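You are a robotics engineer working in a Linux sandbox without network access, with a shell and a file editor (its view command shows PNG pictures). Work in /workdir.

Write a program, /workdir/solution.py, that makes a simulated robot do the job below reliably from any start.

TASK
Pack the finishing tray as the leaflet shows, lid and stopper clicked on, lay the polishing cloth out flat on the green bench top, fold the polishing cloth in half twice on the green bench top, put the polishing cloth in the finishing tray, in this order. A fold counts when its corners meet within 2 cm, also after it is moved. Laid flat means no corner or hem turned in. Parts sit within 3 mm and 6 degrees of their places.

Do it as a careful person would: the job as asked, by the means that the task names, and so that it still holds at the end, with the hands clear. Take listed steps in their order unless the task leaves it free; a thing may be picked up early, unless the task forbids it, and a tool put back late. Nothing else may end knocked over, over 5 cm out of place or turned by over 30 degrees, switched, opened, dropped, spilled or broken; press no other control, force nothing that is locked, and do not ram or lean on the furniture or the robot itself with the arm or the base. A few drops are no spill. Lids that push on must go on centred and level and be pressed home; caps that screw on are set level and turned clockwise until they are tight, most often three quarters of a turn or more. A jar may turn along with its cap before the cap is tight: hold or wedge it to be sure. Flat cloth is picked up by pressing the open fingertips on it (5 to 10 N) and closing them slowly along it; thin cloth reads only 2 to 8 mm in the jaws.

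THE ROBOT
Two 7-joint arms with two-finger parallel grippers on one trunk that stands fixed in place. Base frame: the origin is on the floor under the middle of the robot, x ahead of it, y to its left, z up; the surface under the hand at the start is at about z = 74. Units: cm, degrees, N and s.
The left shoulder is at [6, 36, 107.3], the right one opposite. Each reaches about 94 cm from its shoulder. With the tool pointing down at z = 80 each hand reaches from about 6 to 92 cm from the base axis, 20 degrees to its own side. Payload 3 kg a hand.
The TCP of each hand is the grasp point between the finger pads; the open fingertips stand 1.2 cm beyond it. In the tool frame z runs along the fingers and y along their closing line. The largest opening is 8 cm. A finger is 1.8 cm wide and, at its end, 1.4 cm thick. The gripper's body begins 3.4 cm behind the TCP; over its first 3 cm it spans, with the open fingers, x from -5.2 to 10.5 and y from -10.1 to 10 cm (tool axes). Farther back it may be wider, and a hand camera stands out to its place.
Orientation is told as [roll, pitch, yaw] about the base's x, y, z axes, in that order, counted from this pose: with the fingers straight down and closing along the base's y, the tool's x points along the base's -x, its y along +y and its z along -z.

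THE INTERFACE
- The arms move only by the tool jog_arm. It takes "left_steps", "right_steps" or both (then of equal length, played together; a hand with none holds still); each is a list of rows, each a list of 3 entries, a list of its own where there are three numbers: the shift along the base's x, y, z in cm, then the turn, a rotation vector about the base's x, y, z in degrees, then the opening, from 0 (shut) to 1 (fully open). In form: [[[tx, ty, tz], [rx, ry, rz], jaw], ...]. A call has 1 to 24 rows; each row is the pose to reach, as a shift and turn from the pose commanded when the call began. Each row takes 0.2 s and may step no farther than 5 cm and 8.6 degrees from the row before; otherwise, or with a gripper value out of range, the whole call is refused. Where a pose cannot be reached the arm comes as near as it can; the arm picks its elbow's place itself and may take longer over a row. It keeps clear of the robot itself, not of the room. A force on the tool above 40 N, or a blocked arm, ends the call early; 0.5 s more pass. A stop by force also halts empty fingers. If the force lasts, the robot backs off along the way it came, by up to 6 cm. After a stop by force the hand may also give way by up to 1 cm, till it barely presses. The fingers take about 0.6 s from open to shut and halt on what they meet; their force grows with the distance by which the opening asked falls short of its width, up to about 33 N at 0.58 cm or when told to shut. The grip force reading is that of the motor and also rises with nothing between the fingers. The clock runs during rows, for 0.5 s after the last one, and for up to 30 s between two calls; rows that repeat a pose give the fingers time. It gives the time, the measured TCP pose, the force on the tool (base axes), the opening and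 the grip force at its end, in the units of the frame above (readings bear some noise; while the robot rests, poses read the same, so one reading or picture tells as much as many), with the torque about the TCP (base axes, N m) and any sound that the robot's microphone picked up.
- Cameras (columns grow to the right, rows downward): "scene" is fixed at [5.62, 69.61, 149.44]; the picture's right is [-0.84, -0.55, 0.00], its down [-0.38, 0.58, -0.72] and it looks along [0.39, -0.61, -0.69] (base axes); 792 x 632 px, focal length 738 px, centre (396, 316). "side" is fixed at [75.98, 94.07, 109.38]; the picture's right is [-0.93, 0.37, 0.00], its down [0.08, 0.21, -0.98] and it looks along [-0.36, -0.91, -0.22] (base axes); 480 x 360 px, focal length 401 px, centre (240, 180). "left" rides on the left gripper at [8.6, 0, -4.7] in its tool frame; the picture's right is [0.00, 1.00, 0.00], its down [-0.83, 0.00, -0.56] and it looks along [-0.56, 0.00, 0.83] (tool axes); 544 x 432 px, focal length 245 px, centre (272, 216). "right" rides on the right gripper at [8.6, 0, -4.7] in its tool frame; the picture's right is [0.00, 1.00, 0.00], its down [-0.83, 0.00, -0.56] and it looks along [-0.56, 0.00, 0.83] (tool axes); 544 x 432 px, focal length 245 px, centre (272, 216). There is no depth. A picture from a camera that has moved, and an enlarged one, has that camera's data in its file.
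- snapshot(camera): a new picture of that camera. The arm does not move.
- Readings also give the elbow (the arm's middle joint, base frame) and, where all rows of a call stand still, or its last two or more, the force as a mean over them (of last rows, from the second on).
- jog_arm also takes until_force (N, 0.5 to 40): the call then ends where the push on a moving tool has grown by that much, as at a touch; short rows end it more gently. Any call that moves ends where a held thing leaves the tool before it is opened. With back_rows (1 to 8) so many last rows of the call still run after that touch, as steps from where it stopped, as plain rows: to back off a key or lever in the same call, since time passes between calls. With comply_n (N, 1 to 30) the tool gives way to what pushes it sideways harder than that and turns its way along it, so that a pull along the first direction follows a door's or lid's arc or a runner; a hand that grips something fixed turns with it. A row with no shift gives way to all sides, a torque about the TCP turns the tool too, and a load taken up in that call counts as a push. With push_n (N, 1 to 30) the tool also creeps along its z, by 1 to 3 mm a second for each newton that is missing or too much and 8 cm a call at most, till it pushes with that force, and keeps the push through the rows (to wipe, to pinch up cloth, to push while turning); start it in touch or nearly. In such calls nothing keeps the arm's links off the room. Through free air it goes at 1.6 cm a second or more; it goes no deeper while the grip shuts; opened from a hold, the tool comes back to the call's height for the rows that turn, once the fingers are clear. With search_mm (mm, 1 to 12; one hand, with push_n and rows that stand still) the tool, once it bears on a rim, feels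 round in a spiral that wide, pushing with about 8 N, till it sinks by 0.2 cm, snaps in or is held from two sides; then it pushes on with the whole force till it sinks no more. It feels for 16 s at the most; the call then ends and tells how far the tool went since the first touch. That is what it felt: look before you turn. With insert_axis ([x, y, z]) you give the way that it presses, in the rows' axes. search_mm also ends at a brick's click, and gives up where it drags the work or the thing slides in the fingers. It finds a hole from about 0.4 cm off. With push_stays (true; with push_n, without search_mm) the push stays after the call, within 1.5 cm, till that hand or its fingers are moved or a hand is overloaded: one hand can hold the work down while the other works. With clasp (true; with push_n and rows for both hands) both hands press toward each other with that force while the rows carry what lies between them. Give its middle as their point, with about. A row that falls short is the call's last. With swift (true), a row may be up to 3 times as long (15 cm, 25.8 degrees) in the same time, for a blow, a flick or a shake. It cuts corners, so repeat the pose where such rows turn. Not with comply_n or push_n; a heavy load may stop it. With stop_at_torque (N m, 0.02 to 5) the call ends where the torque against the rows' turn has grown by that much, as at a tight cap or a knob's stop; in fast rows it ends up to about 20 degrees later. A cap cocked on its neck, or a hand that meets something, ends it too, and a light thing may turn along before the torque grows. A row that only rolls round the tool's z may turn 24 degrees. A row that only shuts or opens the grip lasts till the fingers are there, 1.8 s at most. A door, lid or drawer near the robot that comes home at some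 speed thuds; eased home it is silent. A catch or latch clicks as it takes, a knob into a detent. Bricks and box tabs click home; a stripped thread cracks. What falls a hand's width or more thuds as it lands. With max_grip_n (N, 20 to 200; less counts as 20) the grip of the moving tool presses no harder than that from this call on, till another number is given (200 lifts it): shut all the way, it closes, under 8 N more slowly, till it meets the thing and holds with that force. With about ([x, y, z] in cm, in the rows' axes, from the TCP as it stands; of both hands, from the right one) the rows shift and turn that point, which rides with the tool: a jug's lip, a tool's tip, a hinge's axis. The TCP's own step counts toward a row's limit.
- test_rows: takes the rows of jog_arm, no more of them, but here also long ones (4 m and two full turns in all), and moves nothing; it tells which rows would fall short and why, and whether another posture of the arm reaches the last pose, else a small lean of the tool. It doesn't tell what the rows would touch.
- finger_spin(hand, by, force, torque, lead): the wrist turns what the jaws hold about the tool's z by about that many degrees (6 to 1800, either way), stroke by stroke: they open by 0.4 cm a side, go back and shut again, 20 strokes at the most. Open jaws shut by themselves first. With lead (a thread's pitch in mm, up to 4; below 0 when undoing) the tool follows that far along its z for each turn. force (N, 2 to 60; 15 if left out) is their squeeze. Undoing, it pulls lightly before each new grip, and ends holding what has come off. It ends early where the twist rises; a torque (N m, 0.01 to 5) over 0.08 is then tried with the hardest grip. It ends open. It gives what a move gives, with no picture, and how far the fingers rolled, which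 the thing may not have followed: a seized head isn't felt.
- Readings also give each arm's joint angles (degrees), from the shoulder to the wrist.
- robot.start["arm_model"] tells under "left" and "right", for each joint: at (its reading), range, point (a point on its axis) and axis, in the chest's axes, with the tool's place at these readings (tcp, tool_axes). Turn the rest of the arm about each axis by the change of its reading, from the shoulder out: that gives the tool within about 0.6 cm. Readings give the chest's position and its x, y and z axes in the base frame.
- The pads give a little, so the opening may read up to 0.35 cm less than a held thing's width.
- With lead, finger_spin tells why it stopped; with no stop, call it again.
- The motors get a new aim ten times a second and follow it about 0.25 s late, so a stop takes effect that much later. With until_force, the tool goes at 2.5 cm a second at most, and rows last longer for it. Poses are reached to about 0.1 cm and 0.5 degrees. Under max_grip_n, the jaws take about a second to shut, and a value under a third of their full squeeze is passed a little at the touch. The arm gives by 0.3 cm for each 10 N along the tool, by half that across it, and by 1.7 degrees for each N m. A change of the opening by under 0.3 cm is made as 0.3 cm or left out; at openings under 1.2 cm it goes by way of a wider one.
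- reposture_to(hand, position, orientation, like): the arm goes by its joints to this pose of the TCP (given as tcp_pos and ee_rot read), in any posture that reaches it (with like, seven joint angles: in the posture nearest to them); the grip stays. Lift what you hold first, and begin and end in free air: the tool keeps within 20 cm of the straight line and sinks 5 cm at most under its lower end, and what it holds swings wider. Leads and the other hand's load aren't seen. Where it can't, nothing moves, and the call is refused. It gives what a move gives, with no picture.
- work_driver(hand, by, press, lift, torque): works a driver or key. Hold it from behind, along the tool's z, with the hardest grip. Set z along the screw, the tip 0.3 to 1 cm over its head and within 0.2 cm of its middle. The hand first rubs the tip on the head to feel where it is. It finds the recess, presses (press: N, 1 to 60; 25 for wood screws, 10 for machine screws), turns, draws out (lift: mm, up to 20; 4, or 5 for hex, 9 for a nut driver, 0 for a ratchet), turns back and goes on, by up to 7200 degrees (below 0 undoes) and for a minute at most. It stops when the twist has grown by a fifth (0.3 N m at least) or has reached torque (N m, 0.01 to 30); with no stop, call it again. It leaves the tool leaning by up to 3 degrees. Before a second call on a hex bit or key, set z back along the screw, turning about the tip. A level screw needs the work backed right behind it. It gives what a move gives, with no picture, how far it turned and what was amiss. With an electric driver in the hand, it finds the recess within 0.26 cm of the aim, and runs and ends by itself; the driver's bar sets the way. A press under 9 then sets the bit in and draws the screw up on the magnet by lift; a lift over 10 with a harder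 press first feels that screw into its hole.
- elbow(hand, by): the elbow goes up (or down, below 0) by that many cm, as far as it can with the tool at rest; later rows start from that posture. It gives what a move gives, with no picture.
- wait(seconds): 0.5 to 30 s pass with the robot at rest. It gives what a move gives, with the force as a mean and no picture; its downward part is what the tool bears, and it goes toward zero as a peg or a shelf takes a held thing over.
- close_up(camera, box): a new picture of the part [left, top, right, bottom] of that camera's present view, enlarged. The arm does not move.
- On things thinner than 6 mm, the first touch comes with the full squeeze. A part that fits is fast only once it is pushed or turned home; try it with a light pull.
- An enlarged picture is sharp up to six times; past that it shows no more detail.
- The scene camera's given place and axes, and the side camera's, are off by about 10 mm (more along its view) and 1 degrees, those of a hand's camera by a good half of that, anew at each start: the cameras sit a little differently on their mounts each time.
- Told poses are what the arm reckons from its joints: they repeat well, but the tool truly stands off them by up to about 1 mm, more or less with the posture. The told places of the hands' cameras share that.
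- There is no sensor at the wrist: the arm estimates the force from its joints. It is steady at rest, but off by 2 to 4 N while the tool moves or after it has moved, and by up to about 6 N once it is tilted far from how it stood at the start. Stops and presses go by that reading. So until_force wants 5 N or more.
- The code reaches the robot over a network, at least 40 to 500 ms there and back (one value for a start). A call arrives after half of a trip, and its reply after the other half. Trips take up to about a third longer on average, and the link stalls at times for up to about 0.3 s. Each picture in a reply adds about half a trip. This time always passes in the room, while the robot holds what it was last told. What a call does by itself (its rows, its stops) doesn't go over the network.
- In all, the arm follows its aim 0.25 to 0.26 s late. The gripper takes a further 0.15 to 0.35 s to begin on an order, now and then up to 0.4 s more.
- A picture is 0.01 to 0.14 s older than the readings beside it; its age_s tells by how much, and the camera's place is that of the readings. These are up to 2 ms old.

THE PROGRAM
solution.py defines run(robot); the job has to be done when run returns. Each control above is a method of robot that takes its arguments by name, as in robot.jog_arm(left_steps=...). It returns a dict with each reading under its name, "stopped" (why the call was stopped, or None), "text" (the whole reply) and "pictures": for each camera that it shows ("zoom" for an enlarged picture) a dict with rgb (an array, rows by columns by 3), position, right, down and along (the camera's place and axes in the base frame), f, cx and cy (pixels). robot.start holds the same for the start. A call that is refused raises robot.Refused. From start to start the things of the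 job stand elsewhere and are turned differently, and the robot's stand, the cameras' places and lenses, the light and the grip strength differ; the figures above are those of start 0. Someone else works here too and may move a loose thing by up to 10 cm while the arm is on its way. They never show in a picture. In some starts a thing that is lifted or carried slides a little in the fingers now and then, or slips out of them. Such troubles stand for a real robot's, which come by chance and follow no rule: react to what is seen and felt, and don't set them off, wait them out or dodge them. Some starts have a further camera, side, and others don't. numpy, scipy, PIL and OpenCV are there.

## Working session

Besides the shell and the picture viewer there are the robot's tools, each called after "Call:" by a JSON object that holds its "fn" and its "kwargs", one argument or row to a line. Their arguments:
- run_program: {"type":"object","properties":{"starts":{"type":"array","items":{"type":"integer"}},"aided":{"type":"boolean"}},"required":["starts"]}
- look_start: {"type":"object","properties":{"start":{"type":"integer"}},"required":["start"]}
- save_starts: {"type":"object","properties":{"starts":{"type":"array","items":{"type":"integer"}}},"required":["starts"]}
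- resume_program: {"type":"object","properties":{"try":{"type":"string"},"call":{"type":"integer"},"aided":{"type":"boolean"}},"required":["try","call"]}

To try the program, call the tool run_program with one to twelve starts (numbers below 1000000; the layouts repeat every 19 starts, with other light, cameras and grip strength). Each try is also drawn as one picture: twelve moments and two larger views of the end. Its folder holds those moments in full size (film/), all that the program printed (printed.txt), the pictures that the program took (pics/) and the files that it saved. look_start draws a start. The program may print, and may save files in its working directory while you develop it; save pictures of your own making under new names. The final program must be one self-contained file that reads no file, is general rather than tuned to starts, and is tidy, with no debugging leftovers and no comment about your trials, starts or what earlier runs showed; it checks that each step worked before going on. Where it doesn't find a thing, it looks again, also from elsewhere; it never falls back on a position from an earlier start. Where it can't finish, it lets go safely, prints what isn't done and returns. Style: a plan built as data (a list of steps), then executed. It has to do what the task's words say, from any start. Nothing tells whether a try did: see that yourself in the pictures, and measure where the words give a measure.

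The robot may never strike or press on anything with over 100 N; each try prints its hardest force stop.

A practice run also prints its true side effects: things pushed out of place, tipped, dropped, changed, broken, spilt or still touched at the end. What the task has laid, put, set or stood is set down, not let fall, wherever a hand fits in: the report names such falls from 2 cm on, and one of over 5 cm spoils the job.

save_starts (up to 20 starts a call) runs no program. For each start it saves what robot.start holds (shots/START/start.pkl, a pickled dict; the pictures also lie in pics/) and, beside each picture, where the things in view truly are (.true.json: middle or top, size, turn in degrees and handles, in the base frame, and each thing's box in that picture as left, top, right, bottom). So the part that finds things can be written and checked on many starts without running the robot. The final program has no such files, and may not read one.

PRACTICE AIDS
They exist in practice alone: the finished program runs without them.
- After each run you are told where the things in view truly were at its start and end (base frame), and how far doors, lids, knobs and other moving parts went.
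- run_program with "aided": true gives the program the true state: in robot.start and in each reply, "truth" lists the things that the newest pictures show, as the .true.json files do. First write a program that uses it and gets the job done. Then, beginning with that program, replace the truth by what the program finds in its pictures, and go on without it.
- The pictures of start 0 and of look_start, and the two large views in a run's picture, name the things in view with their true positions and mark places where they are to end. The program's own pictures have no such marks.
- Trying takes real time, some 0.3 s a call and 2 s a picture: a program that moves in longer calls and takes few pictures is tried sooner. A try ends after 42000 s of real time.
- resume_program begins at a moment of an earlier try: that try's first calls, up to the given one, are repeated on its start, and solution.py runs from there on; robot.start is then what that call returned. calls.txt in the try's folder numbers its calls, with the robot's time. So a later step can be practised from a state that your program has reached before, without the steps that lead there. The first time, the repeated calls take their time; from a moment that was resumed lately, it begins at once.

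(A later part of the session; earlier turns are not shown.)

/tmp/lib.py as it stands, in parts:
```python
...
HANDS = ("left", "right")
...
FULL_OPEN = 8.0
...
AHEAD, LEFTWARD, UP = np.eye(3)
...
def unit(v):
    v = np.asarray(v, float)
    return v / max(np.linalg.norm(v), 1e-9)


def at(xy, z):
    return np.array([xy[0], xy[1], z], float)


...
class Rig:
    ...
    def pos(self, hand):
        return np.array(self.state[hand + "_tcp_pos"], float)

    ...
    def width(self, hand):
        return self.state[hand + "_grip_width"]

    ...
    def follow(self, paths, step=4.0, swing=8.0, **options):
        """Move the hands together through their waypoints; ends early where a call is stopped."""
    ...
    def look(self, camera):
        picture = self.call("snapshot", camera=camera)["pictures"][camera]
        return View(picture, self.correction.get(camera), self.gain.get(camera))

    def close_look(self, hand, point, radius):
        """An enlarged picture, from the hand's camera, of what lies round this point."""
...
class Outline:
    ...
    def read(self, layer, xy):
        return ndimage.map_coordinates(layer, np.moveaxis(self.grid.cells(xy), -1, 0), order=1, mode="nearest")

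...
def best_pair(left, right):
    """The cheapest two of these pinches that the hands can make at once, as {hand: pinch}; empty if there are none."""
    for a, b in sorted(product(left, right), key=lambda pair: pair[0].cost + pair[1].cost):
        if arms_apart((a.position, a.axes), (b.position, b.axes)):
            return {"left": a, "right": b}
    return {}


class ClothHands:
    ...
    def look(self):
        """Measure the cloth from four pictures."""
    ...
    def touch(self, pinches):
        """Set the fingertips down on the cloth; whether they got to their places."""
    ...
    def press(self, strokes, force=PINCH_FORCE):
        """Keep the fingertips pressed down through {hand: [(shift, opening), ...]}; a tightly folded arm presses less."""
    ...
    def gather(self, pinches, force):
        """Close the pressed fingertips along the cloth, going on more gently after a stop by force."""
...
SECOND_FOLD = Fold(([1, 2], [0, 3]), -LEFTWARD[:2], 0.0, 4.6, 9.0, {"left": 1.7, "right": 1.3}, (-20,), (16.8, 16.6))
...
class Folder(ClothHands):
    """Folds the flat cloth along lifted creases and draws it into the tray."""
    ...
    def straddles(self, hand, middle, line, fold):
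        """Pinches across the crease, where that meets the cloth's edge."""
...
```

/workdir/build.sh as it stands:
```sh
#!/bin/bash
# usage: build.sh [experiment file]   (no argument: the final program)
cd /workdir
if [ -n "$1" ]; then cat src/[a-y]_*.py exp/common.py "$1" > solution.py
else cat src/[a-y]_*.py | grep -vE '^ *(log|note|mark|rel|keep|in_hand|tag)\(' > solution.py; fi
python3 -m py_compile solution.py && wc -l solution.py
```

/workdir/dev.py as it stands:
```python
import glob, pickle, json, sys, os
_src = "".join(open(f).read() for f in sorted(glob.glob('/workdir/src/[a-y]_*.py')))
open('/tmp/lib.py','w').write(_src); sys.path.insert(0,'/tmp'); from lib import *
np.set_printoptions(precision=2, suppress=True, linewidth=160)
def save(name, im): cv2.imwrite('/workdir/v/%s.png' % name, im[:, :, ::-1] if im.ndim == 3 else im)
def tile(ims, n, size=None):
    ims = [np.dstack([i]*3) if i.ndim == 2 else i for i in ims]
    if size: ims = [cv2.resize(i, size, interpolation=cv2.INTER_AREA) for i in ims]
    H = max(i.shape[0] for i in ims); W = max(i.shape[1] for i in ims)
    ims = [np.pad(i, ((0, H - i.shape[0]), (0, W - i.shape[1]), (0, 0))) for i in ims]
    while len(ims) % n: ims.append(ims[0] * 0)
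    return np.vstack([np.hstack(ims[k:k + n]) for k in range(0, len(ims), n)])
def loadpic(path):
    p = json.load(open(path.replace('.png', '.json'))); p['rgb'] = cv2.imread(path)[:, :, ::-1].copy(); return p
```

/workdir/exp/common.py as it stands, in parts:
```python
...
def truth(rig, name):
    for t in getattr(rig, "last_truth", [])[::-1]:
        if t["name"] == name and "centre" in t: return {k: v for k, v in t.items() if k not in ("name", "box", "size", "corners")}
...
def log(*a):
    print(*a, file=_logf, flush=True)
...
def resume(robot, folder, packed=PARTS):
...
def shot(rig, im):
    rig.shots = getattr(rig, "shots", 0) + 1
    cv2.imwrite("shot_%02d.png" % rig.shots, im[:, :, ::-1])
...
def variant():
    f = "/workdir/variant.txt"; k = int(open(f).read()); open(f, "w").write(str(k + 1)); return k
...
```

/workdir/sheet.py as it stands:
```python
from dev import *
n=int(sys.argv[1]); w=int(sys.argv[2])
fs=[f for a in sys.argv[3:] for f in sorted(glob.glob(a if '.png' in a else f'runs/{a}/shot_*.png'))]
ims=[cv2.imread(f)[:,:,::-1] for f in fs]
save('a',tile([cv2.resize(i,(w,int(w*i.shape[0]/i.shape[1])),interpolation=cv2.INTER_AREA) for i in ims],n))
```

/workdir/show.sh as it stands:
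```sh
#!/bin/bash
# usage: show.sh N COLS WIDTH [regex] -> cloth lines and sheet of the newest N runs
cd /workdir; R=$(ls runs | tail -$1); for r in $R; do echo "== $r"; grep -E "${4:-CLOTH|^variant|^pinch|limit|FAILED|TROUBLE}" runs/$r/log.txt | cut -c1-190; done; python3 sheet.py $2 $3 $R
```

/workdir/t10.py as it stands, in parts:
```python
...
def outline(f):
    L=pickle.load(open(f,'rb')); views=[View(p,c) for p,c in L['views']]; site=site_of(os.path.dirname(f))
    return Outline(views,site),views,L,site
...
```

View /workdir/v/a.png

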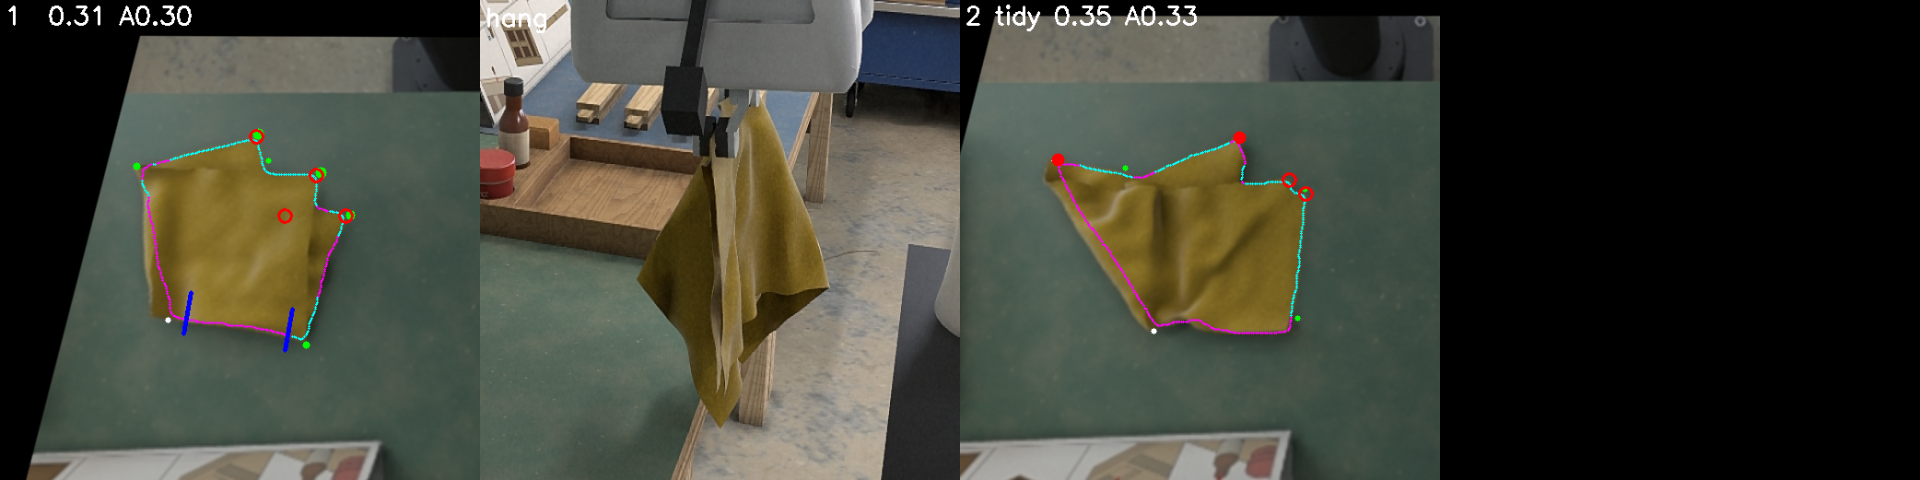

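```bash
cd /workdir && for r in 096_start4 097_start4 098_start4 099_start4; do echo == $r; grep -E "CLOTH|variant|pinch|poses" runs/$r/log.txt | cut -c1-200; done; sed -n 1,16p runs/099_start4/log.txt | cut -c1-200; python3 sheet.py 4 480 097_start4 098_start4 099_start4
```

```text
== 096_start4
CLOTH #7 look1  A0.50 slack 8.6 ext [16.9 33.7] 42.4,10.7,0.1 42.3,-22.2,0.5 42.3,-22.8,0.1 42.5,11.0,0.1 | pairs 0.3 0.7 top 1.1 open 0.49
poses [('left', array([58.1, -5.8, 75.5]), -179, array([-0.26, -0.  , -0.97])), ('right', array([43.1, -5.9, 75.5]), 1, array([ 0.26,  0.  , -0.97]))]
pinch left stretch 63 tare -0.1 z -0.00 w 0.25 right stretch 38 tare -0.6 z 0.08 w 0.34
pinched 0.25 0.31
CLOTH #18 hang 40.4,5.4,2.5 38.9,3.6,3.9 40.0,4.6,1.4 40.6,5.4,1.5 | spread 3.4 top 18.8 open 0.07
CLOTH #29 look2 fold A0.26 slack 12.4 ext [17.  17.8] 40.5,-7.3,0.2 39.2,-9.8,0.1 40.7,-7.0,0.1 40.6,-7.0,0.2 | spread 3.2 top 1.8 open 0.27
== 097_start4
CLOTH #7 look1  A1.00 slack 0.7 ext [33.5 33.6] 35.3,18.4,0.1 34.1,-14.2,0.4 67.5,-16.2,0.1 68.6,17.6,0.1 | pairs 32.6 33.3 top 0.8 open 1.00
poses [('left', array([51.2, 16.6, 75.3]), -92, array([ 0.,  0., -1.])), ('right', array([ 50.4, -13.9,  75.3]), 88, array([ 0.,  0., -1.]))]
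pinch left stretch 42 tare 1.0 z 0.03 w 0.42 right stretch 42 tare 0.4 z 0.07 w 0.39
pinched 0.2 0.22
CLOTH #16 hang 32.0,11.3,4.2 28.6,-21.1,1.9 29.5,-22.8,1.5 31.9,10.4,1.7 | pairs 2.0 2.7 top 18.3 open 0.11
CLOTH #26 look2 fold A0.51 slack 9.4 ext [16.9 34.5] 44.8,12.1,0.1 42.5,-20.8,0.5 42.4,-22.5,0.1 43.7,11.3,0.1 | pairs 1.4 1.7 top 2.0 open 0.51
== 098_start4
variant []
CLOTH #7 look1  A1.00 slack 0.6 ext [33.5 33.6] 35.3,18.4,0.1 34.1,-14.2,0.4 67.5,-16.2,0.1 68.6,17.6,0.1 | pairs 32.6 33.3 top 0.8 open 1.00
poses [('left', array([51.3, 16.6, 75.3]), -92, array([ 0.,  0., -1.])), ('right', array([ 50.4, -13.8,  75.3]), 88, array([ 0.,  0., -1.]))]
pinch left stretch 42 tare 0.4 z 0.04 w 0.20 right stretch 42 tare 0.5 z 0.09 w 0.22
pinched 0.2 0.22
CLOTH #16 hang 31.9,11.0,4.3 28.4,-21.2,2.0 29.5,-22.9,1.6 31.8,10.4,1.8 | pairs 2.1 2.6 top 18.3 open 0.11
CLOTH #26 look2 fold A0.50 slack 9.3 ext [16.8 34.2] 44.9,11.7,0.1 42.6,-21.0,0.5 42.5,-22.5,0.1 43.6,11.3,0.1 | pairs 1.4 1.6 top 1.3 open 0.51
poses [('left', array([58.1, -5.9, 75.5]), -181, array([-0.34,  0.  , -0.94])), ('right', array([43.8, -5.6, 75.5]), -1, array([ 0.34, -0.  , -0.94]))]
pinch left stretch 65 tare 0.2 z -0.01 w 0.17 right stretch 38 tare -0.5 z 0.05 w 0.20
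pinched 0.17 0.2
CLOTH #37 hang 43.9,4.3,1.1 40.7,5.3,3.8 49.2,-3.4,0.1 49.6,11.2,0.1 | spread 14.6 top 18.8 open 0.14
CLOTH #49 look3 fold A0.31 slack 14.4 ext [24.9 19.5] 46.0,-6.7,0.1 42.2,-9.9,0.1 50.5,-11.1,0.1 57.6,-3.6,0.1 | pairs 5.0 6.3 top 2.8 open 0.33
== 099_start4
variant lip {'run': 2.0, 'force': 7.0, 'pitches': (-15,), 'insets': {'left': 1.7, 'right': 1.3}}
CLOTH #7 look1  A0.51 slack 8.6 ext [16.9 33.6] 42.4,10.7,0.1 42.3,-22.2,0.5 42.3,-22.8,0.1 42.5,11.0,0.1 | pairs 0.3 0.7 top 1.1 open 0.49
poses [('right', array([43.7, -5.9, 75.3]), 0, array([ 0.,  0., -1.]))]
CLOTH #15 lip 42.9,10.6,0.1 42.7,-22.0,0.5 42.6,-22.6,0.1 43.0,10.9,0.1 | pairs 0.3 0.7 top 0.8 open 0.52
poses [('left', array([57.5, -5.9, 75.5]), -180, array([-0.26,  0.  , -0.97])), ('right', array([43.3, -5.9, 75.5]), 0, array([ 0.26, -0.  , -0.97]))]
pinch left stretch 63 tare 0.9 z 0.01 w 0.28 right stretch 38 tare -0.4 z -0.05 w 0.20
pinched 0.28 0.2
CLOTH #26 hang 41.4,6.2,2.6 41.4,2.9,2.3 45.2,0.2,0.1 46.9,6.7,0.1 | spread 7.5 top 18.6 open 0.10
CLOTH #37 look2 fold A0.27 slack 12.9 ext [18.7 20.1] 42.2,-7.7,0.1 42.8,-8.3,0.1 47.5,-7.3,0.1 49.4,-3.8,0.1 | spread 8.2 top 2.7 open 0.29
variant lip {'run': 2.0, 'force': 7.0, 'pitches': (-15,), 'insets': {'left': 1.7, 'right': 1.3}}
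#2  t=632 (2s) l [57.58, 17.98, 111.56] [0, 21, 0] w7.98 F[1.4, 1.0, -0.6] e0 r [57.54, -17.95, 111.57] [0, 21, 0] w7.98 F[-0.2, -1.2, -1.3] e9  
#5  t=634 (1s) l [42.41, 18.09, 112.52] [0, -2, 0] w7.98 F[0.6, 0.6, -0.7] e-2 r [42.45, -17.96, 112.57] [0, -2, 0] w7.98 F[-0.6, 0.2, -0.6] e-19  
CLOTH #7 look1  A0.51 slack 8.6 ext [16.9 33.6] 42.4,10.7,0.1 42.3,-22.2,0.5 42.3,-22.8,0.1 42.5,11.0,0.1 | pairs 0.3 0.7 top 1.1 open 0.49
poses [('right', array([43.7, -5.9, 75.3]), 0, array([ 0.,  0., -1.]))]
#8  t=639 (3s) r [43.55, -5.88, 85.07] [0, 0, 0] w4.62 F[-1.4, 0.6, -0.4] e-18  
#9 elbow t=641 (1s) r [43.57, -5.94, 85.1] [0, 0, 0] w4.62 F[-1.5, 0.1, -1.6] e-7  
#10  t=643 (1s) r [43.68, -5.9, 76.76] [0, 0, 0] w4.62 F[0.1, -0.6, -1.3] e-11  
#11  t=644 (4s) r [43.69, -5.81, 75.43] [0, 0, 0] w4.62 F[-0.9, 1.0, -0.6] e-12  
#12  t=647 (11s) r [45.62, -5.85, 75.41] [0, 0, 0] w4.62 F[-1.5, 0.4, 1.5] e-13  
#13  t=650 (4s) r [46.3, -5.86, 83.86] [0, 0, 0] w4.62 F[-0.2, 0.1, 0.2] e-11  
CLOTH #15 lip 42.9,10.6,0.1 42.7,-22.0,0.5 42.6,-22.6,0.1 43.0,10.9,0.1 | pairs 0.3 0.7 top 0.8 open 0.52
poses [('left', array([57.5, -5.9, 75.5]), -180, array([-0.26,  0.  , -0.97])), ('right', array([43.3, -5.9, 75.5]), 0, array([ 0.26, -0.  , -0.97]))]
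#16  t=655 (3s) l [49.91, 6.87, 105.32] [-1, -10, -112] w4.56 F[0.2, 0.5, 0.4] e0 r [42.52, -9.66, 94.56] [0, -10, 0] w4.62 F[-0.6, 1.7, 0.2] e-9  
#17  t=658 (2s) l [57.46, -5.84, 84.97] [0, -15, -180] w4.56 F[0.5, 1.2, -1.2] e-1 r [43.29, -5.95, 84.97] [0, -15, 0] w4.62 F[-0.6, 1.7, -1.0] e-10  
#18 elbow t=660 (1s) r [43.3, -5.96, 84.97] [0, -15, 0] w4.62 F[-1.1, 1.9, -1.6] e-2  
```

View /workdir/v/a.png

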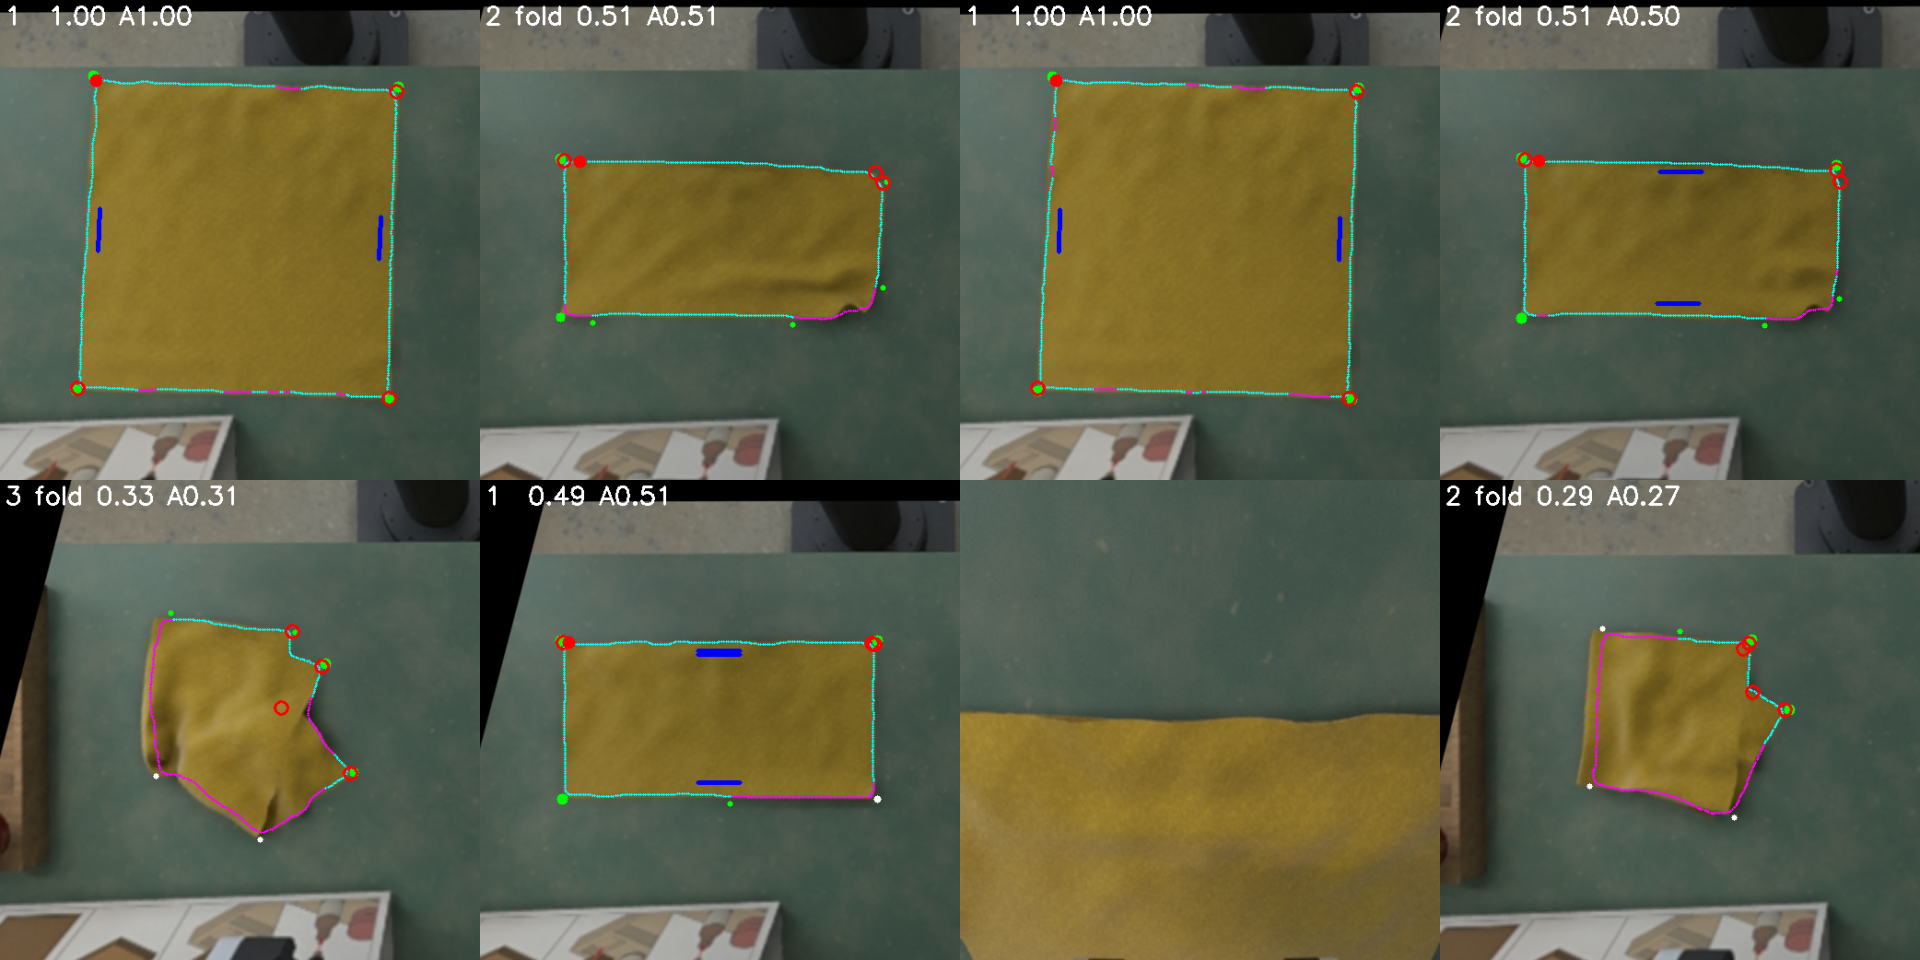

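```bash
cd /workdir && python3 -c "import mujoco" ; nproc; for r in $(ls runs | sed -n '/^06/,/^091/p'); do v=$(grep -h "^variant" runs/$r/log.txt 2>/dev/null | cut -c1-150); p=$(grep -h "^pinched" runs/$r/log.txt 2>/dev/null| tail -2 | tr '\n' ' ' | cut -c1-60); s=$(grep -hoE "spread [0-9.]+" runs/$r/log.txt 2>/dev/null| tr '\n' ' '); [ -n "$s" ] && echo "$r $v | $p | $s"; done
```

```text
2
060_start0 variant {'inset': 3.4, 'wf': 7.0, 'wn': 5.0} |  | spread 11.5 spread 11.7 
061_start0 variant {'drift': 0.45, 'shift': 2.2} |  | spread 8.8 spread 12.7 
062_start0 variant {'inset': 0.6} |  | spread 2.9 spread 1.4 
063_start0 variant {'drift': 0.45, 'shift': 1.65, 'wf': 4.4, 'wn': 4.4, 'inset': 0.9} |  | spread 7.6 spread 3.7 
064_start0 variant {'drift': 0.45, 'shift': 2.2, 'inset': 0.9, 'force': 6} |  | spread 4.4 spread 3.4 
067_start0  |  | spread 10.4 
075_start0  |  | spread 11.5 
075_start3  |  | spread 11.4 spread 10.5 
084_start3 variant fold2 {'force': 14.0, 'inset': 1.2} |  | spread 1.7 spread 1.3 
```

```bash
cd /workdir && cat > exp/e7.py <<'EOF'
import dataclasses
def probe(ch, tag, h="right"):
    rig = ch.rig
    im = rig.close_look(h, at(rig.pos(h), (rig.pos(h)[2] + 74) / 2), 6.5).rgb
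    im = cv2.resize(im, (521, 521)); cv2.putText(im, tag, (5, 28), 0, 0.9, (255, 255, 255), 2); shot(rig, im)
    t = truth(rig, "polishing cloth"); C = np.array(t["own_corners"])
    if not hasattr(ch, "C0"): ch.C0 = C
    d = C - ch.C0
    log("PROBE", tag, "w %.2f %.2f" % (rig.width("left"), rig.width("right")), "dy", d[:, 1].round(1), "dx", d[:, 0].round(1))
def stages(ch, heights=(1, 2.5, 4, 6), **k):
    fold = dataclasses.replace(SECOND_FOLD, **k)
    rig, quad = ch.rig, ch.outline.quad(); ch.C0 = np.array(truth(rig, "polishing cloth")["own_corners"])
    ends = [quad[side].mean(0) for side in fold.sides]; line = unit(ends[0] - ends[1])
    P = best_pair(*(ch.straddles(h, np.mean(ends, 0), line, fold) for h in HANDS))
    ch.touch(P); ch.gather(P, fold.force); probe(ch, "0")
    for z in heights:
        rig.follow({h: [(P[h].position + UP * z, None, 0.0)] for h in HANDS}, step=0.5); probe(ch, str(z))
    return P
def run(robot):
    V = eval(open("/workdir/variants.txt").read()); folder, fn, v = V[variant() % len(V)]; log("variant", fn, v)
    rig, site, pk = resume(robot, folder)
    ch = Folder(site); ch.where = ch.middle; ch.look()
    try: globals()[fn](ch, **v)
    except Trouble as e: log("TROUBLE", e)
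EOF
./build.sh exp/e7.py && echo 0 > variant.txt && cat > variants.txt <<'EOF'
[('095_start4','stages',dict(pitches=(-12,-15),force=7.0,insets=dict(left=1.2,right=1.3)))]
EOF
```

```text
2349 solution.py
```

Call:
{"fn": "resume_program", "kwargs": {
  "try": "100_start4",
  "call": 322,
  "aided": true
}}

```text
start 4: the program ran to its end; ended at 661 s after 23 calls; force stops 0; side effects: polishing cloth is still touched; picture: runs/102_start4/film.png
truly, at the start (base frame, cm): wax tin middle [46.9, 28.8, 76.0], turned 95.0 degrees; teak oil bottle middle [62.5, 27.2, 78.1], turned 109.0 degrees; cork rubbing block middle [50.4, 2.7, 75.8], turned -119.0 degrees; wax tin lid middle [39.9, 18.5, 74.6], turned -78.0 degrees; bottle stopper middle [55.4, 25.5, 75.2], turned 103.0 degrees; polishing cloth middle [75.5, 12.7, 75.8], its own corners [[68.7, 18.2, 74.1], [64.8, 8.3, 74.3], [86.6, 14.8, 74.3], [83.4, 20.5, 74.1]], 25% lying open; green bench top top [63.5, -15.0, 74.0], turned -90.0 degrees; finishing tray top [48.5, -48.0, 74.6], turned -90.0 degrees; leaflet middle [80.6, -20.0, 87.3], turned -88.0 degrees; finishing tray middle [52.0, -48.0, 75.4], turned -90.0 degrees
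truly, at the end (base frame, cm): wax tin middle [63.2, -40.5, 77.2], turned 117.0 degrees; teak oil bottle middle [63.2, -48.3, 79.3], turned 75.0 degrees; cork rubbing block middle [63.1, -55.6, 77.0], turned -90.0 degrees; wax tin lid middle [63.2, -40.5, 79.0], turned -116.0 degrees; bottle stopper middle [63.2, -48.3, 83.4], turned 73.0 degrees; polishing cloth middle [50.3, -5.8, 76.0], its own corners [[42.1, 5.9, 74.1], [42.5, -17.7, 74.5], [42.4, -18.3, 74.1], [42.2, 6.3, 74.1]], 37% lying open; green bench top top [63.5, -15.0, 74.0], turned -90.0 degrees; finishing tray top [48.5, -48.0, 74.6], turned -90.0 degrees; leaflet middle [80.6, -20.0, 87.3], turned -88.0 degrees; finishing tray middle [52.0, -48.0, 75.4], turned -90.0 degrees
```

```bash
cd /workdir && ./show.sh 1 3 520 "PROBE|variant|TROUBLE|limit"
```

```text
== 102_start4
variant stages {'pitches': (-12, -15), 'force': 7.0, 'insets': {'left': 1.2, 'right': 1.3}}
PROBE 0 w 0.28 0.39 dy [-1.8  2.   2.  -1.8] dx [ 0.3  0.  -0.1  0.3]
PROBE 1 w 0.28 0.39 dy [-2.   1.7  1.7 -1.9] dx [-0.3  0.4  0.3 -0.3]
PROBE 2.5 w 0.28 0.39 dy [-2.4  2.3  2.4 -2.3] dx [-0.3  0.3  0.3 -0.3]
PROBE 4 w 0.28 0.39 dy [-3.2  3.   3.1 -3.1] dx [-0.2  0.3  0.3 -0.2]
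PROBE 6 w 0.28 0.39 dy [-4.8  4.5  4.5 -4.7] dx [-0.3  0.2  0.1 -0.3]
```

View /workdir/v/a.png

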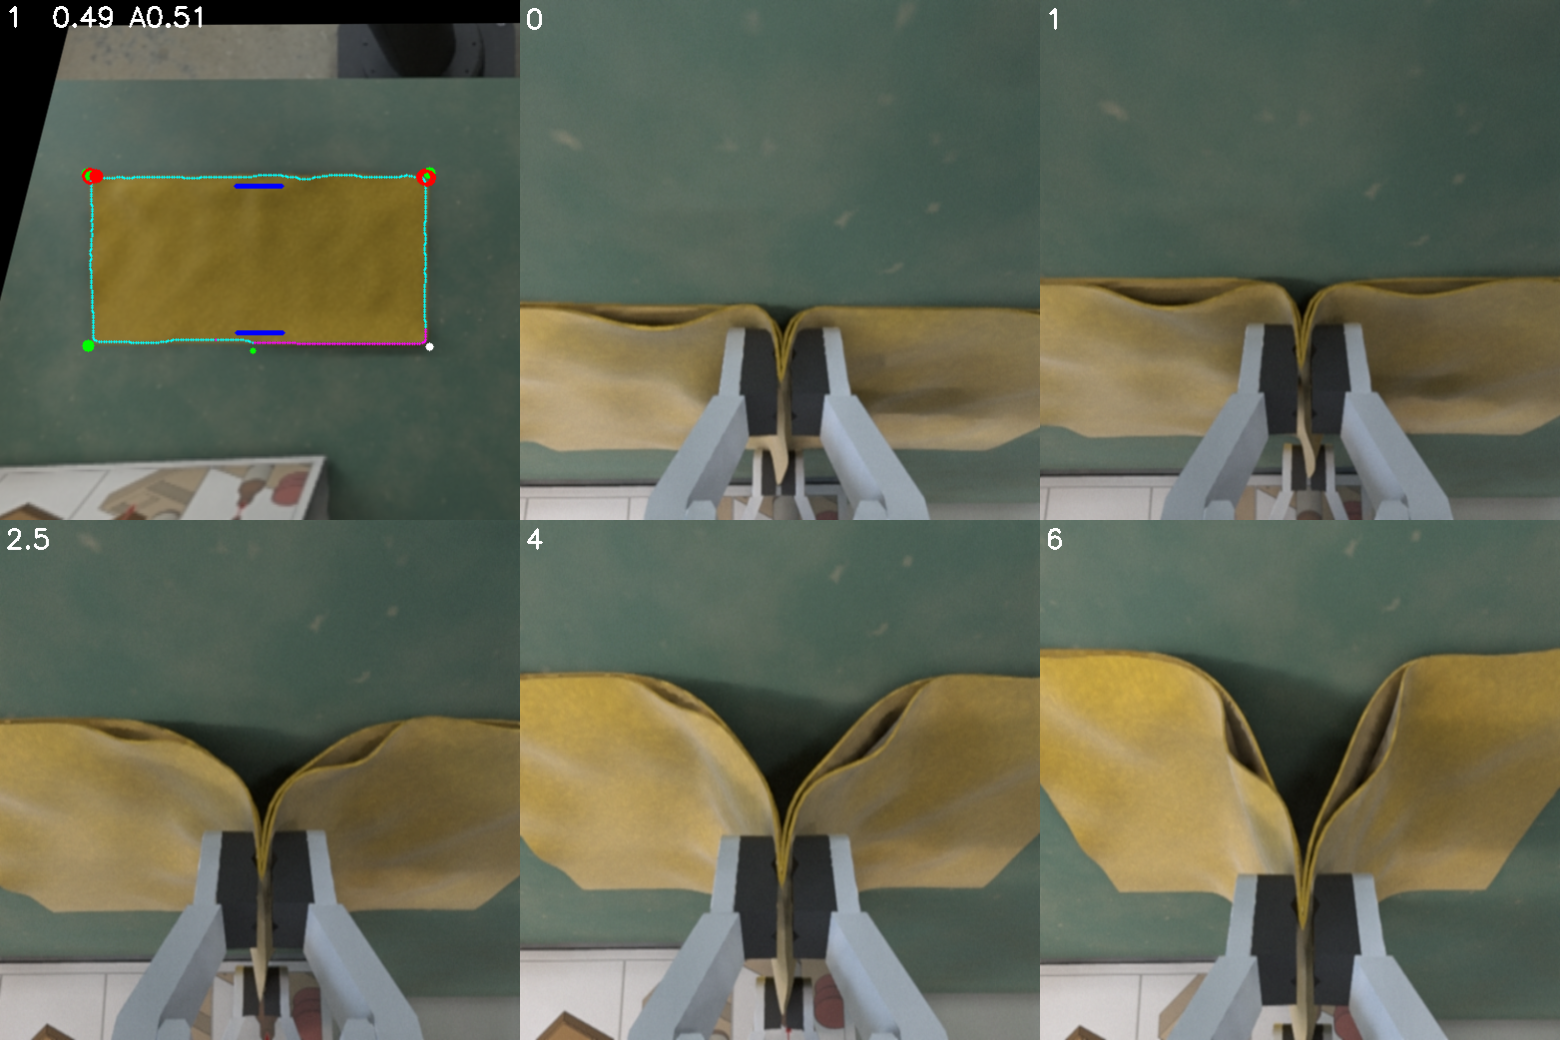

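```bash
cd /workdir && grep poses runs/102_start4/log.txt; echo 0 > variant.txt && cat > variants.txt <<'EOF'
[('095_start4','stages',dict(heights=(2.5,),pitches=(-15,),force=7.0,insets=dict(left=1.7,right=1.3))),
('095_start4','stages',dict(heights=(2.5,),pitches=(-20,),force=9.0,insets=dict(left=1.7,right=1.3))),
('095_start4','stages',dict(heights=(2.5,),pitches=(-15,),force=13.0,insets=dict(left=1.2,right=0.8))),
('095_start4','stages',dict(heights=(2.5,),pitches=(-12,),force=5.0,insets=dict(left=1.2,right=2.0)))]
EOF
```

```text
poses [('left', array([58. , -5.7, 75.5]), -180, array([-0.21, -0.  , -0.98])), ('right', array([43.3, -5.9, 75.5]), 0, array([ 0.21,  0.  , -0.98]))]
```

Call:
{"fn": "resume_program", "kwargs": {
  "try": "102_start4",
  "call": 322,
  "aided": true
}}

```text
start 4: the program ran to its end; ended at 663 s after 17 calls; force stops 0; side effects: polishing cloth is still touched; picture: runs/103_start4/film.png
truly, at the start (base frame, cm): wax tin middle [46.9, 28.8, 76.0], turned 95.0 degrees; teak oil bottle middle [62.5, 27.2, 78.1], turned 109.0 degrees; cork rubbing block middle [50.4, 2.7, 75.8], turned -119.0 degrees; wax tin lid middle [39.9, 18.5, 74.6], turned -78.0 degrees; bottle stopper middle [55.4, 25.5, 75.2], turned 103.0 degrees; polishing cloth middle [75.5, 12.7, 75.8], its own corners [[68.7, 18.2, 74.1], [64.8, 8.3, 74.3], [86.6, 14.8, 74.3], [83.4, 20.5, 74.1]], 25% lying open; green bench top top [63.5, -15.0, 74.0], turned -90.0 degrees; finishing tray top [48.5, -48.0, 74.6], turned -90.0 degrees; leaflet middle [80.6, -20.0, 87.3], turned -88.0 degrees; finishing tray middle [52.0, -48.0, 75.4], turned -90.0 degrees
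truly, at the end (base frame, cm): wax tin middle [63.2, -40.5, 77.2], turned 117.0 degrees; teak oil bottle middle [63.2, -48.3, 79.3], turned 75.0 degrees; cork rubbing block middle [63.1, -55.6, 77.0], turned -90.0 degrees; wax tin lid middle [63.2, -40.5, 79.0], turned -116.0 degrees; bottle stopper middle [63.2, -48.3, 83.4], turned 73.0 degrees; polishing cloth middle [50.4, -6.0, 74.6], its own corners [[42.4, 8.4, 74.1], [42.9, -20.5, 74.5], [43.2, -21.8, 74.1], [42.9, 9.6, 74.1]], 46% lying open; green bench top top [63.5, -15.0, 74.0], turned -90.0 degrees; finishing tray top [48.5, -48.0, 74.6], turned -90.0 degrees; leaflet middle [80.6, -20.0, 87.3], turned -88.0 degrees; finishing tray middle [52.0, -48.0, 75.4], turned -90.0 degrees
```

Call:
{"fn": "resume_program", "kwargs": {
  "try": "102_start4",
  "call": 322,
  "aided": true
}}

```text
start 4: the program ran to its end; ended at 661 s after 17 calls; force stops 0; side effects: polishing cloth is still touched; picture: runs/104_start4/film.png
truly, at the start (base frame, cm): wax tin middle [46.9, 28.8, 76.0], turned 95.0 degrees; teak oil bottle middle [62.5, 27.2, 78.1], turned 109.0 degrees; cork rubbing block middle [50.4, 2.7, 75.8], turned -119.0 degrees; wax tin lid middle [39.9, 18.5, 74.6], turned -78.0 degrees; bottle stopper middle [55.4, 25.5, 75.2], turned 103.0 degrees; polishing cloth middle [75.5, 12.7, 75.8], its own corners [[68.7, 18.2, 74.1], [64.8, 8.3, 74.3], [86.6, 14.8, 74.3], [83.4, 20.5, 74.1]], 25% lying open; green bench top top [63.5, -15.0, 74.0], turned -90.0 degrees; finishing tray top [48.5, -48.0, 74.6], turned -90.0 degrees; leaflet middle [80.6, -20.0, 87.3], turned -88.0 degrees; finishing tray middle [52.0, -48.0, 75.4], turned -90.0 degrees
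truly, at the end (base frame, cm): wax tin middle [63.2, -40.5, 77.2], turned 117.0 degrees; teak oil bottle middle [63.2, -48.3, 79.3], turned 75.0 degrees; cork rubbing block middle [63.1, -55.6, 77.0], turned -90.0 degrees; wax tin lid middle [63.2, -40.5, 79.0], turned -116.0 degrees; bottle stopper middle [63.2, -48.3, 83.4], turned 73.0 degrees; polishing cloth middle [50.4, -5.9, 74.6], its own corners [[42.5, 8.6, 74.1], [43.0, -20.6, 74.5], [43.1, -21.6, 74.1], [43.1, 9.9, 74.1]], 45% lying open; green bench top top [63.5, -15.0, 74.0], turned -90.0 degrees; finishing tray top [48.5, -48.0, 74.6], turned -90.0 degrees; leaflet middle [80.6, -20.0, 87.3], turned -88.0 degrees; finishing tray middle [52.0, -48.0, 75.4], turned -90.0 degrees
```

Call:
{"fn": "resume_program", "kwargs": {
  "try": "102_start4",
  "call": 322,
  "aided": true
}}

```text
start 4: the program ran to its end; ended at 657 s after 17 calls; force stops 0; side effects: polishing cloth is still touched; picture: runs/105_start4/film.png
truly, at the start (base frame, cm): wax tin middle [46.9, 28.8, 76.0], turned 95.0 degrees; teak oil bottle middle [62.5, 27.2, 78.1], turned 109.0 degrees; cork rubbing block middle [50.4, 2.7, 75.8], turned -119.0 degrees; wax tin lid middle [39.9, 18.5, 74.6], turned -78.0 degrees; bottle stopper middle [55.4, 25.5, 75.2], turned 103.0 degrees; polishing cloth middle [75.5, 12.7, 75.8], its own corners [[68.7, 18.2, 74.1], [64.8, 8.3, 74.3], [86.6, 14.8, 74.3], [83.4, 20.5, 74.1]], 25% lying open; green bench top top [63.5, -15.0, 74.0], turned -90.0 degrees; finishing tray top [48.5, -48.0, 74.6], turned -90.0 degrees; leaflet middle [80.6, -20.0, 87.3], turned -88.0 degrees; finishing tray middle [52.0, -48.0, 75.4], turned -90.0 degrees
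truly, at the end (base frame, cm): wax tin middle [63.2, -40.5, 77.2], turned 117.0 degrees; teak oil bottle middle [63.2, -48.3, 79.3], turned 75.0 degrees; cork rubbing block middle [63.1, -55.6, 77.0], turned -90.0 degrees; wax tin lid middle [63.2, -40.5, 79.0], turned -116.0 degrees; bottle stopper middle [63.2, -48.3, 83.4], turned 73.0 degrees; polishing cloth middle [50.2, -5.8, 74.6], its own corners [[42.2, 8.6, 74.1], [42.6, -20.4, 74.5], [42.5, -21.0, 74.1], [42.5, 9.4, 74.1]], 44% lying open; green bench top top [63.5, -15.0, 74.0], turned -90.0 degrees; finishing tray top [48.5, -48.0, 74.6], turned -90.0 degrees; leaflet middle [80.6, -20.0, 87.3], turned -88.0 degrees; finishing tray middle [52.0, -48.0, 75.4], turned -90.0 degrees
```

Call:
{"fn": "resume_program", "kwargs": {
  "try": "102_start4",
  "call": 322,
  "aided": true
}}

```text
start 4: the program ran to its end; ended at 657 s after 17 calls; force stops 0; side effects: polishing cloth is still touched; picture: runs/106_start4/film.png
truly, at the start (base frame, cm): wax tin middle [46.9, 28.8, 76.0], turned 95.0 degrees; teak oil bottle middle [62.5, 27.2, 78.1], turned 109.0 degrees; cork rubbing block middle [50.4, 2.7, 75.8], turned -119.0 degrees; wax tin lid middle [39.9, 18.5, 74.6], turned -78.0 degrees; bottle stopper middle [55.4, 25.5, 75.2], turned 103.0 degrees; polishing cloth middle [75.5, 12.7, 75.8], its own corners [[68.7, 18.2, 74.1], [64.8, 8.3, 74.3], [86.6, 14.8, 74.3], [83.4, 20.5, 74.1]], 25% lying open; green bench top top [63.5, -15.0, 74.0], turned -90.0 degrees; finishing tray top [48.5, -48.0, 74.6], turned -90.0 degrees; leaflet middle [80.6, -20.0, 87.3], turned -88.0 degrees; finishing tray middle [52.0, -48.0, 75.4], turned -90.0 degrees
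truly, at the end (base frame, cm): wax tin middle [63.2, -40.5, 77.2], turned 117.0 degrees; teak oil bottle middle [63.2, -48.3, 79.3], turned 75.0 degrees; cork rubbing block middle [63.1, -55.6, 77.0], turned -90.0 degrees; wax tin lid middle [63.2, -40.5, 79.0], turned -116.0 degrees; bottle stopper middle [63.2, -48.3, 83.4], turned 73.0 degrees; polishing cloth middle [50.5, -5.8, 74.7], its own corners [[42.5, 8.5, 74.1], [43.0, -20.3, 74.5], [43.5, -21.6, 74.1], [43.0, 9.6, 74.1]], 45% lying open; green bench top top [63.5, -15.0, 74.0], turned -90.0 degrees; finishing tray top [48.5, -48.0, 74.6], turned -90.0 degrees; leaflet middle [80.6, -20.0, 87.3], turned -88.0 degrees; finishing tray middle [52.0, -48.0, 75.4], turned -90.0 degrees
```

```bash
cd /workdir && ./show.sh 4 6 320 "PROBE|variant|TROUBLE|limit"
```

```text
== 103_start4
variant stages {'heights': (2.5,), 'pitches': (-15,), 'force': 7.0, 'insets': {'left': 1.7, 'right': 1.3}}
PROBE 0 w 0.42 0.20 dy [-1.7  2.   1.3 -1.2] dx [0.4 0.  0.3 0.5]
PROBE 2.5 w 0.42 0.20 dy [-2.3  1.7  1.  -1.4] dx [0.  0.6 0.9 0.4]
== 104_start4
variant stages {'heights': (2.5,), 'pitches': (-20,), 'force': 9.0, 'insets': {'left': 1.7, 'right': 1.3}}
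PROBE 0 w 0.25 0.20 dy [-1.8  1.9  1.5 -1.1] dx [0.4 0.  0.1 0.7]
PROBE 2.5 w 0.25 0.20 dy [-2.1  1.6  1.2 -1.1] dx [0.1 0.7 0.8 0.6]
== 105_start4
variant stages {'heights': (2.5,), 'pitches': (-15,), 'force': 13.0, 'insets': {'left': 1.2, 'right': 0.8}}
PROBE 0 w 0.34 0.22 dy [-1.8  2.1  2.1 -1.6] dx [ 0.5  0.  -0.1  0.4]
PROBE 2.5 w 0.28 0.22 dy [-2.1  1.8  1.8 -1.6] dx [-0.2  0.3  0.2  0. ]
== 106_start4
variant stages {'heights': (2.5,), 'pitches': (-12,), 'force': 5.0, 'insets': {'left': 1.2, 'right': 2.0}}
PROBE 0 w 0.28 0.20 dy [-1.9  1.8  1.2 -1.1] dx [0.2 0.2 0.6 0.6]
PROBE 2.5 w 0.28 0.20 dy [-2.2  1.9  1.2 -1.4] dx [0.1 0.7 1.2 0.5]
```

View /workdir/v/a.png

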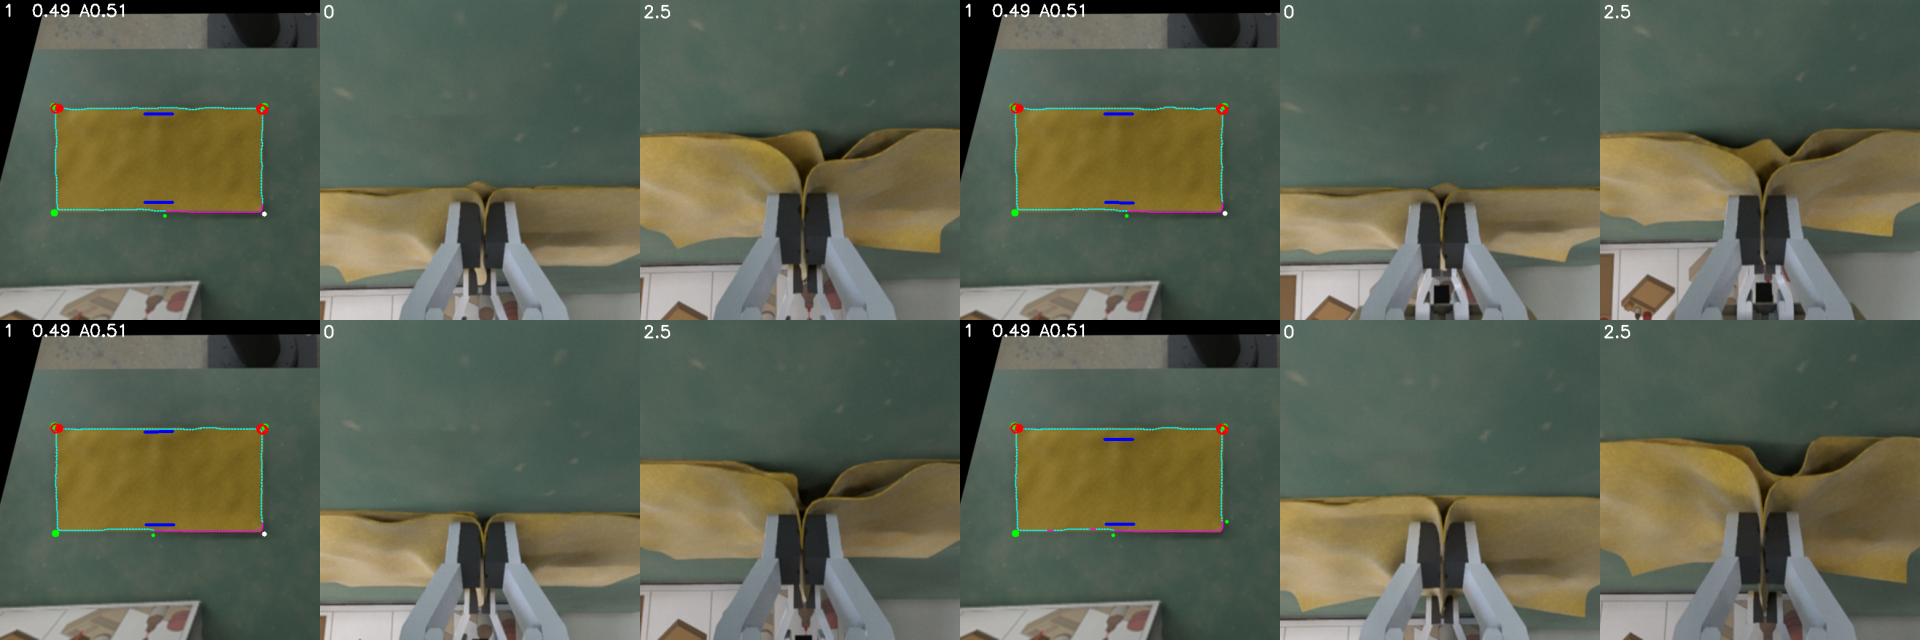

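```bash
cd /workdir && python3 - <<'EOF'
s=open('exp/e7.py').read()
s=s.replace("def run(robot):",'''def setup(ch, **k):
    fold = dataclasses.replace(SECOND_FOLD, **{**dict(pitches=(-12,), force=6.0, insets=dict(left=1.3, right=1.3)), **k})
    rig, quad = ch.rig, ch.outline.quad(); ch.C0 = np.array(truth(rig, "polishing cloth")["own_corners"])
    ends = [quad[side].mean(0) for side in fold.sides]; line = unit(ends[0] - ends[1])
    P = best_pair(*(ch.straddles(h, np.mean(ends, 0), line, fold) for h in HANDS))
    ch.touch(P)
    return fold, P
def up(ch, P, z, w=None, n=1):
    ch.rig.follow({h: [(P[h].position + UP * z, None, None)] + [(None, None, None if w is None else w / FULL_OPEN)] * n for h in HANDS}, step=0.7)
def strokes(ch, less=2.0, again=4.6, **k):
    fold, P = setup(ch, **k)
    ch.press({h: [(0.0, fold.opening - l) for l in np.r_[np.linspace(0, less, 7), less, less]] for h in HANDS}, fold.force); probe(ch, "stroke")
    up(ch, P, 1.5, again, 3); probe(ch, "lifted")
    up(ch, P, 0.2); ch.gather(P, fold.force); probe(ch, "0")
    up(ch, P, 4); probe(ch, "4")
def regrip(ch, high=4.0, again=5.5, low=0.5, **k):
    fold, P = setup(ch, **k)
    ch.gather(P, fold.force); up(ch, P, high); probe(ch, "lifted")
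    up(ch, P, high, again, 4); probe(ch, "open")
    up(ch, P, low); probe(ch, "low")
    ch.rig.follow({h: [(None, None, w / FULL_OPEN) for w in np.r_[np.linspace(again, 0, 12), 0, 0]] for h in HANDS}); probe(ch, "0")
    up(ch, P, 4); probe(ch, "4")
def run(robot):''')
open('exp/e7.py','w').write(s)
EOF
./build.sh exp/e7.py && echo 0 > variant.txt && cat > variants.txt <<'EOF'
[('095_start4','stages',dict(heights=(4,),pitches=(-12,),force=6.0,opening=7.0,insets=dict(left=1.3,right=1.5))),
('095_start4','strokes',dict(opening=7.0,insets=dict(left=1.3,right=1.5))),
('095_start4','regrip',dict(insets=dict(left=1.3,right=2.0)))]
EOF
```

```text
2371 solution.py
```

Call:
{"fn": "resume_program", "kwargs": {
  "try": "106_start4",
  "call": 322,
  "aided": true
}}

```text
start 4: the program ran to its end; ended at 665 s after 18 calls; force stops 0; side effects: polishing cloth is still touched; picture: runs/107_start4/film.png
truly, at the start (base frame, cm): wax tin middle [46.9, 28.8, 76.0], turned 95.0 degrees; teak oil bottle middle [62.5, 27.2, 78.1], turned 109.0 degrees; cork rubbing block middle [50.4, 2.7, 75.8], turned -119.0 degrees; wax tin lid middle [39.9, 18.5, 74.6], turned -78.0 degrees; bottle stopper middle [55.4, 25.5, 75.2], turned 103.0 degrees; polishing cloth middle [75.5, 12.7, 75.8], its own corners [[68.7, 18.2, 74.1], [64.8, 8.3, 74.3], [86.6, 14.8, 74.3], [83.4, 20.5, 74.1]], 25% lying open; green bench top top [63.5, -15.0, 74.0], turned -90.0 degrees; finishing tray top [48.5, -48.0, 74.6], turned -90.0 degrees; leaflet middle [80.6, -20.0, 87.3], turned -88.0 degrees; finishing tray middle [52.0, -48.0, 75.4], turned -90.0 degrees
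truly, at the end (base frame, cm): wax tin middle [63.2, -40.5, 77.2], turned 117.0 degrees; teak oil bottle middle [63.2, -48.3, 79.3], turned 75.0 degrees; cork rubbing block middle [63.1, -55.6, 77.0], turned -90.0 degrees; wax tin lid middle [63.2, -40.5, 79.0], turned -116.0 degrees; bottle stopper middle [63.2, -48.3, 83.4], turned 73.0 degrees; polishing cloth middle [50.3, -6.0, 75.6], its own corners [[42.2, 5.8, 74.1], [42.7, -18.0, 74.5], [42.7, -18.6, 74.1], [42.3, 6.2, 74.1]], 38% lying open; green bench top top [63.5, -15.0, 74.0], turned -90.0 degrees; finishing tray top [48.5, -48.0, 74.6], turned -90.0 degrees; leaflet middle [80.6, -20.0, 87.3], turned -88.0 degrees; finishing tray middle [52.0, -48.0, 75.4], turned -90.0 degrees
```

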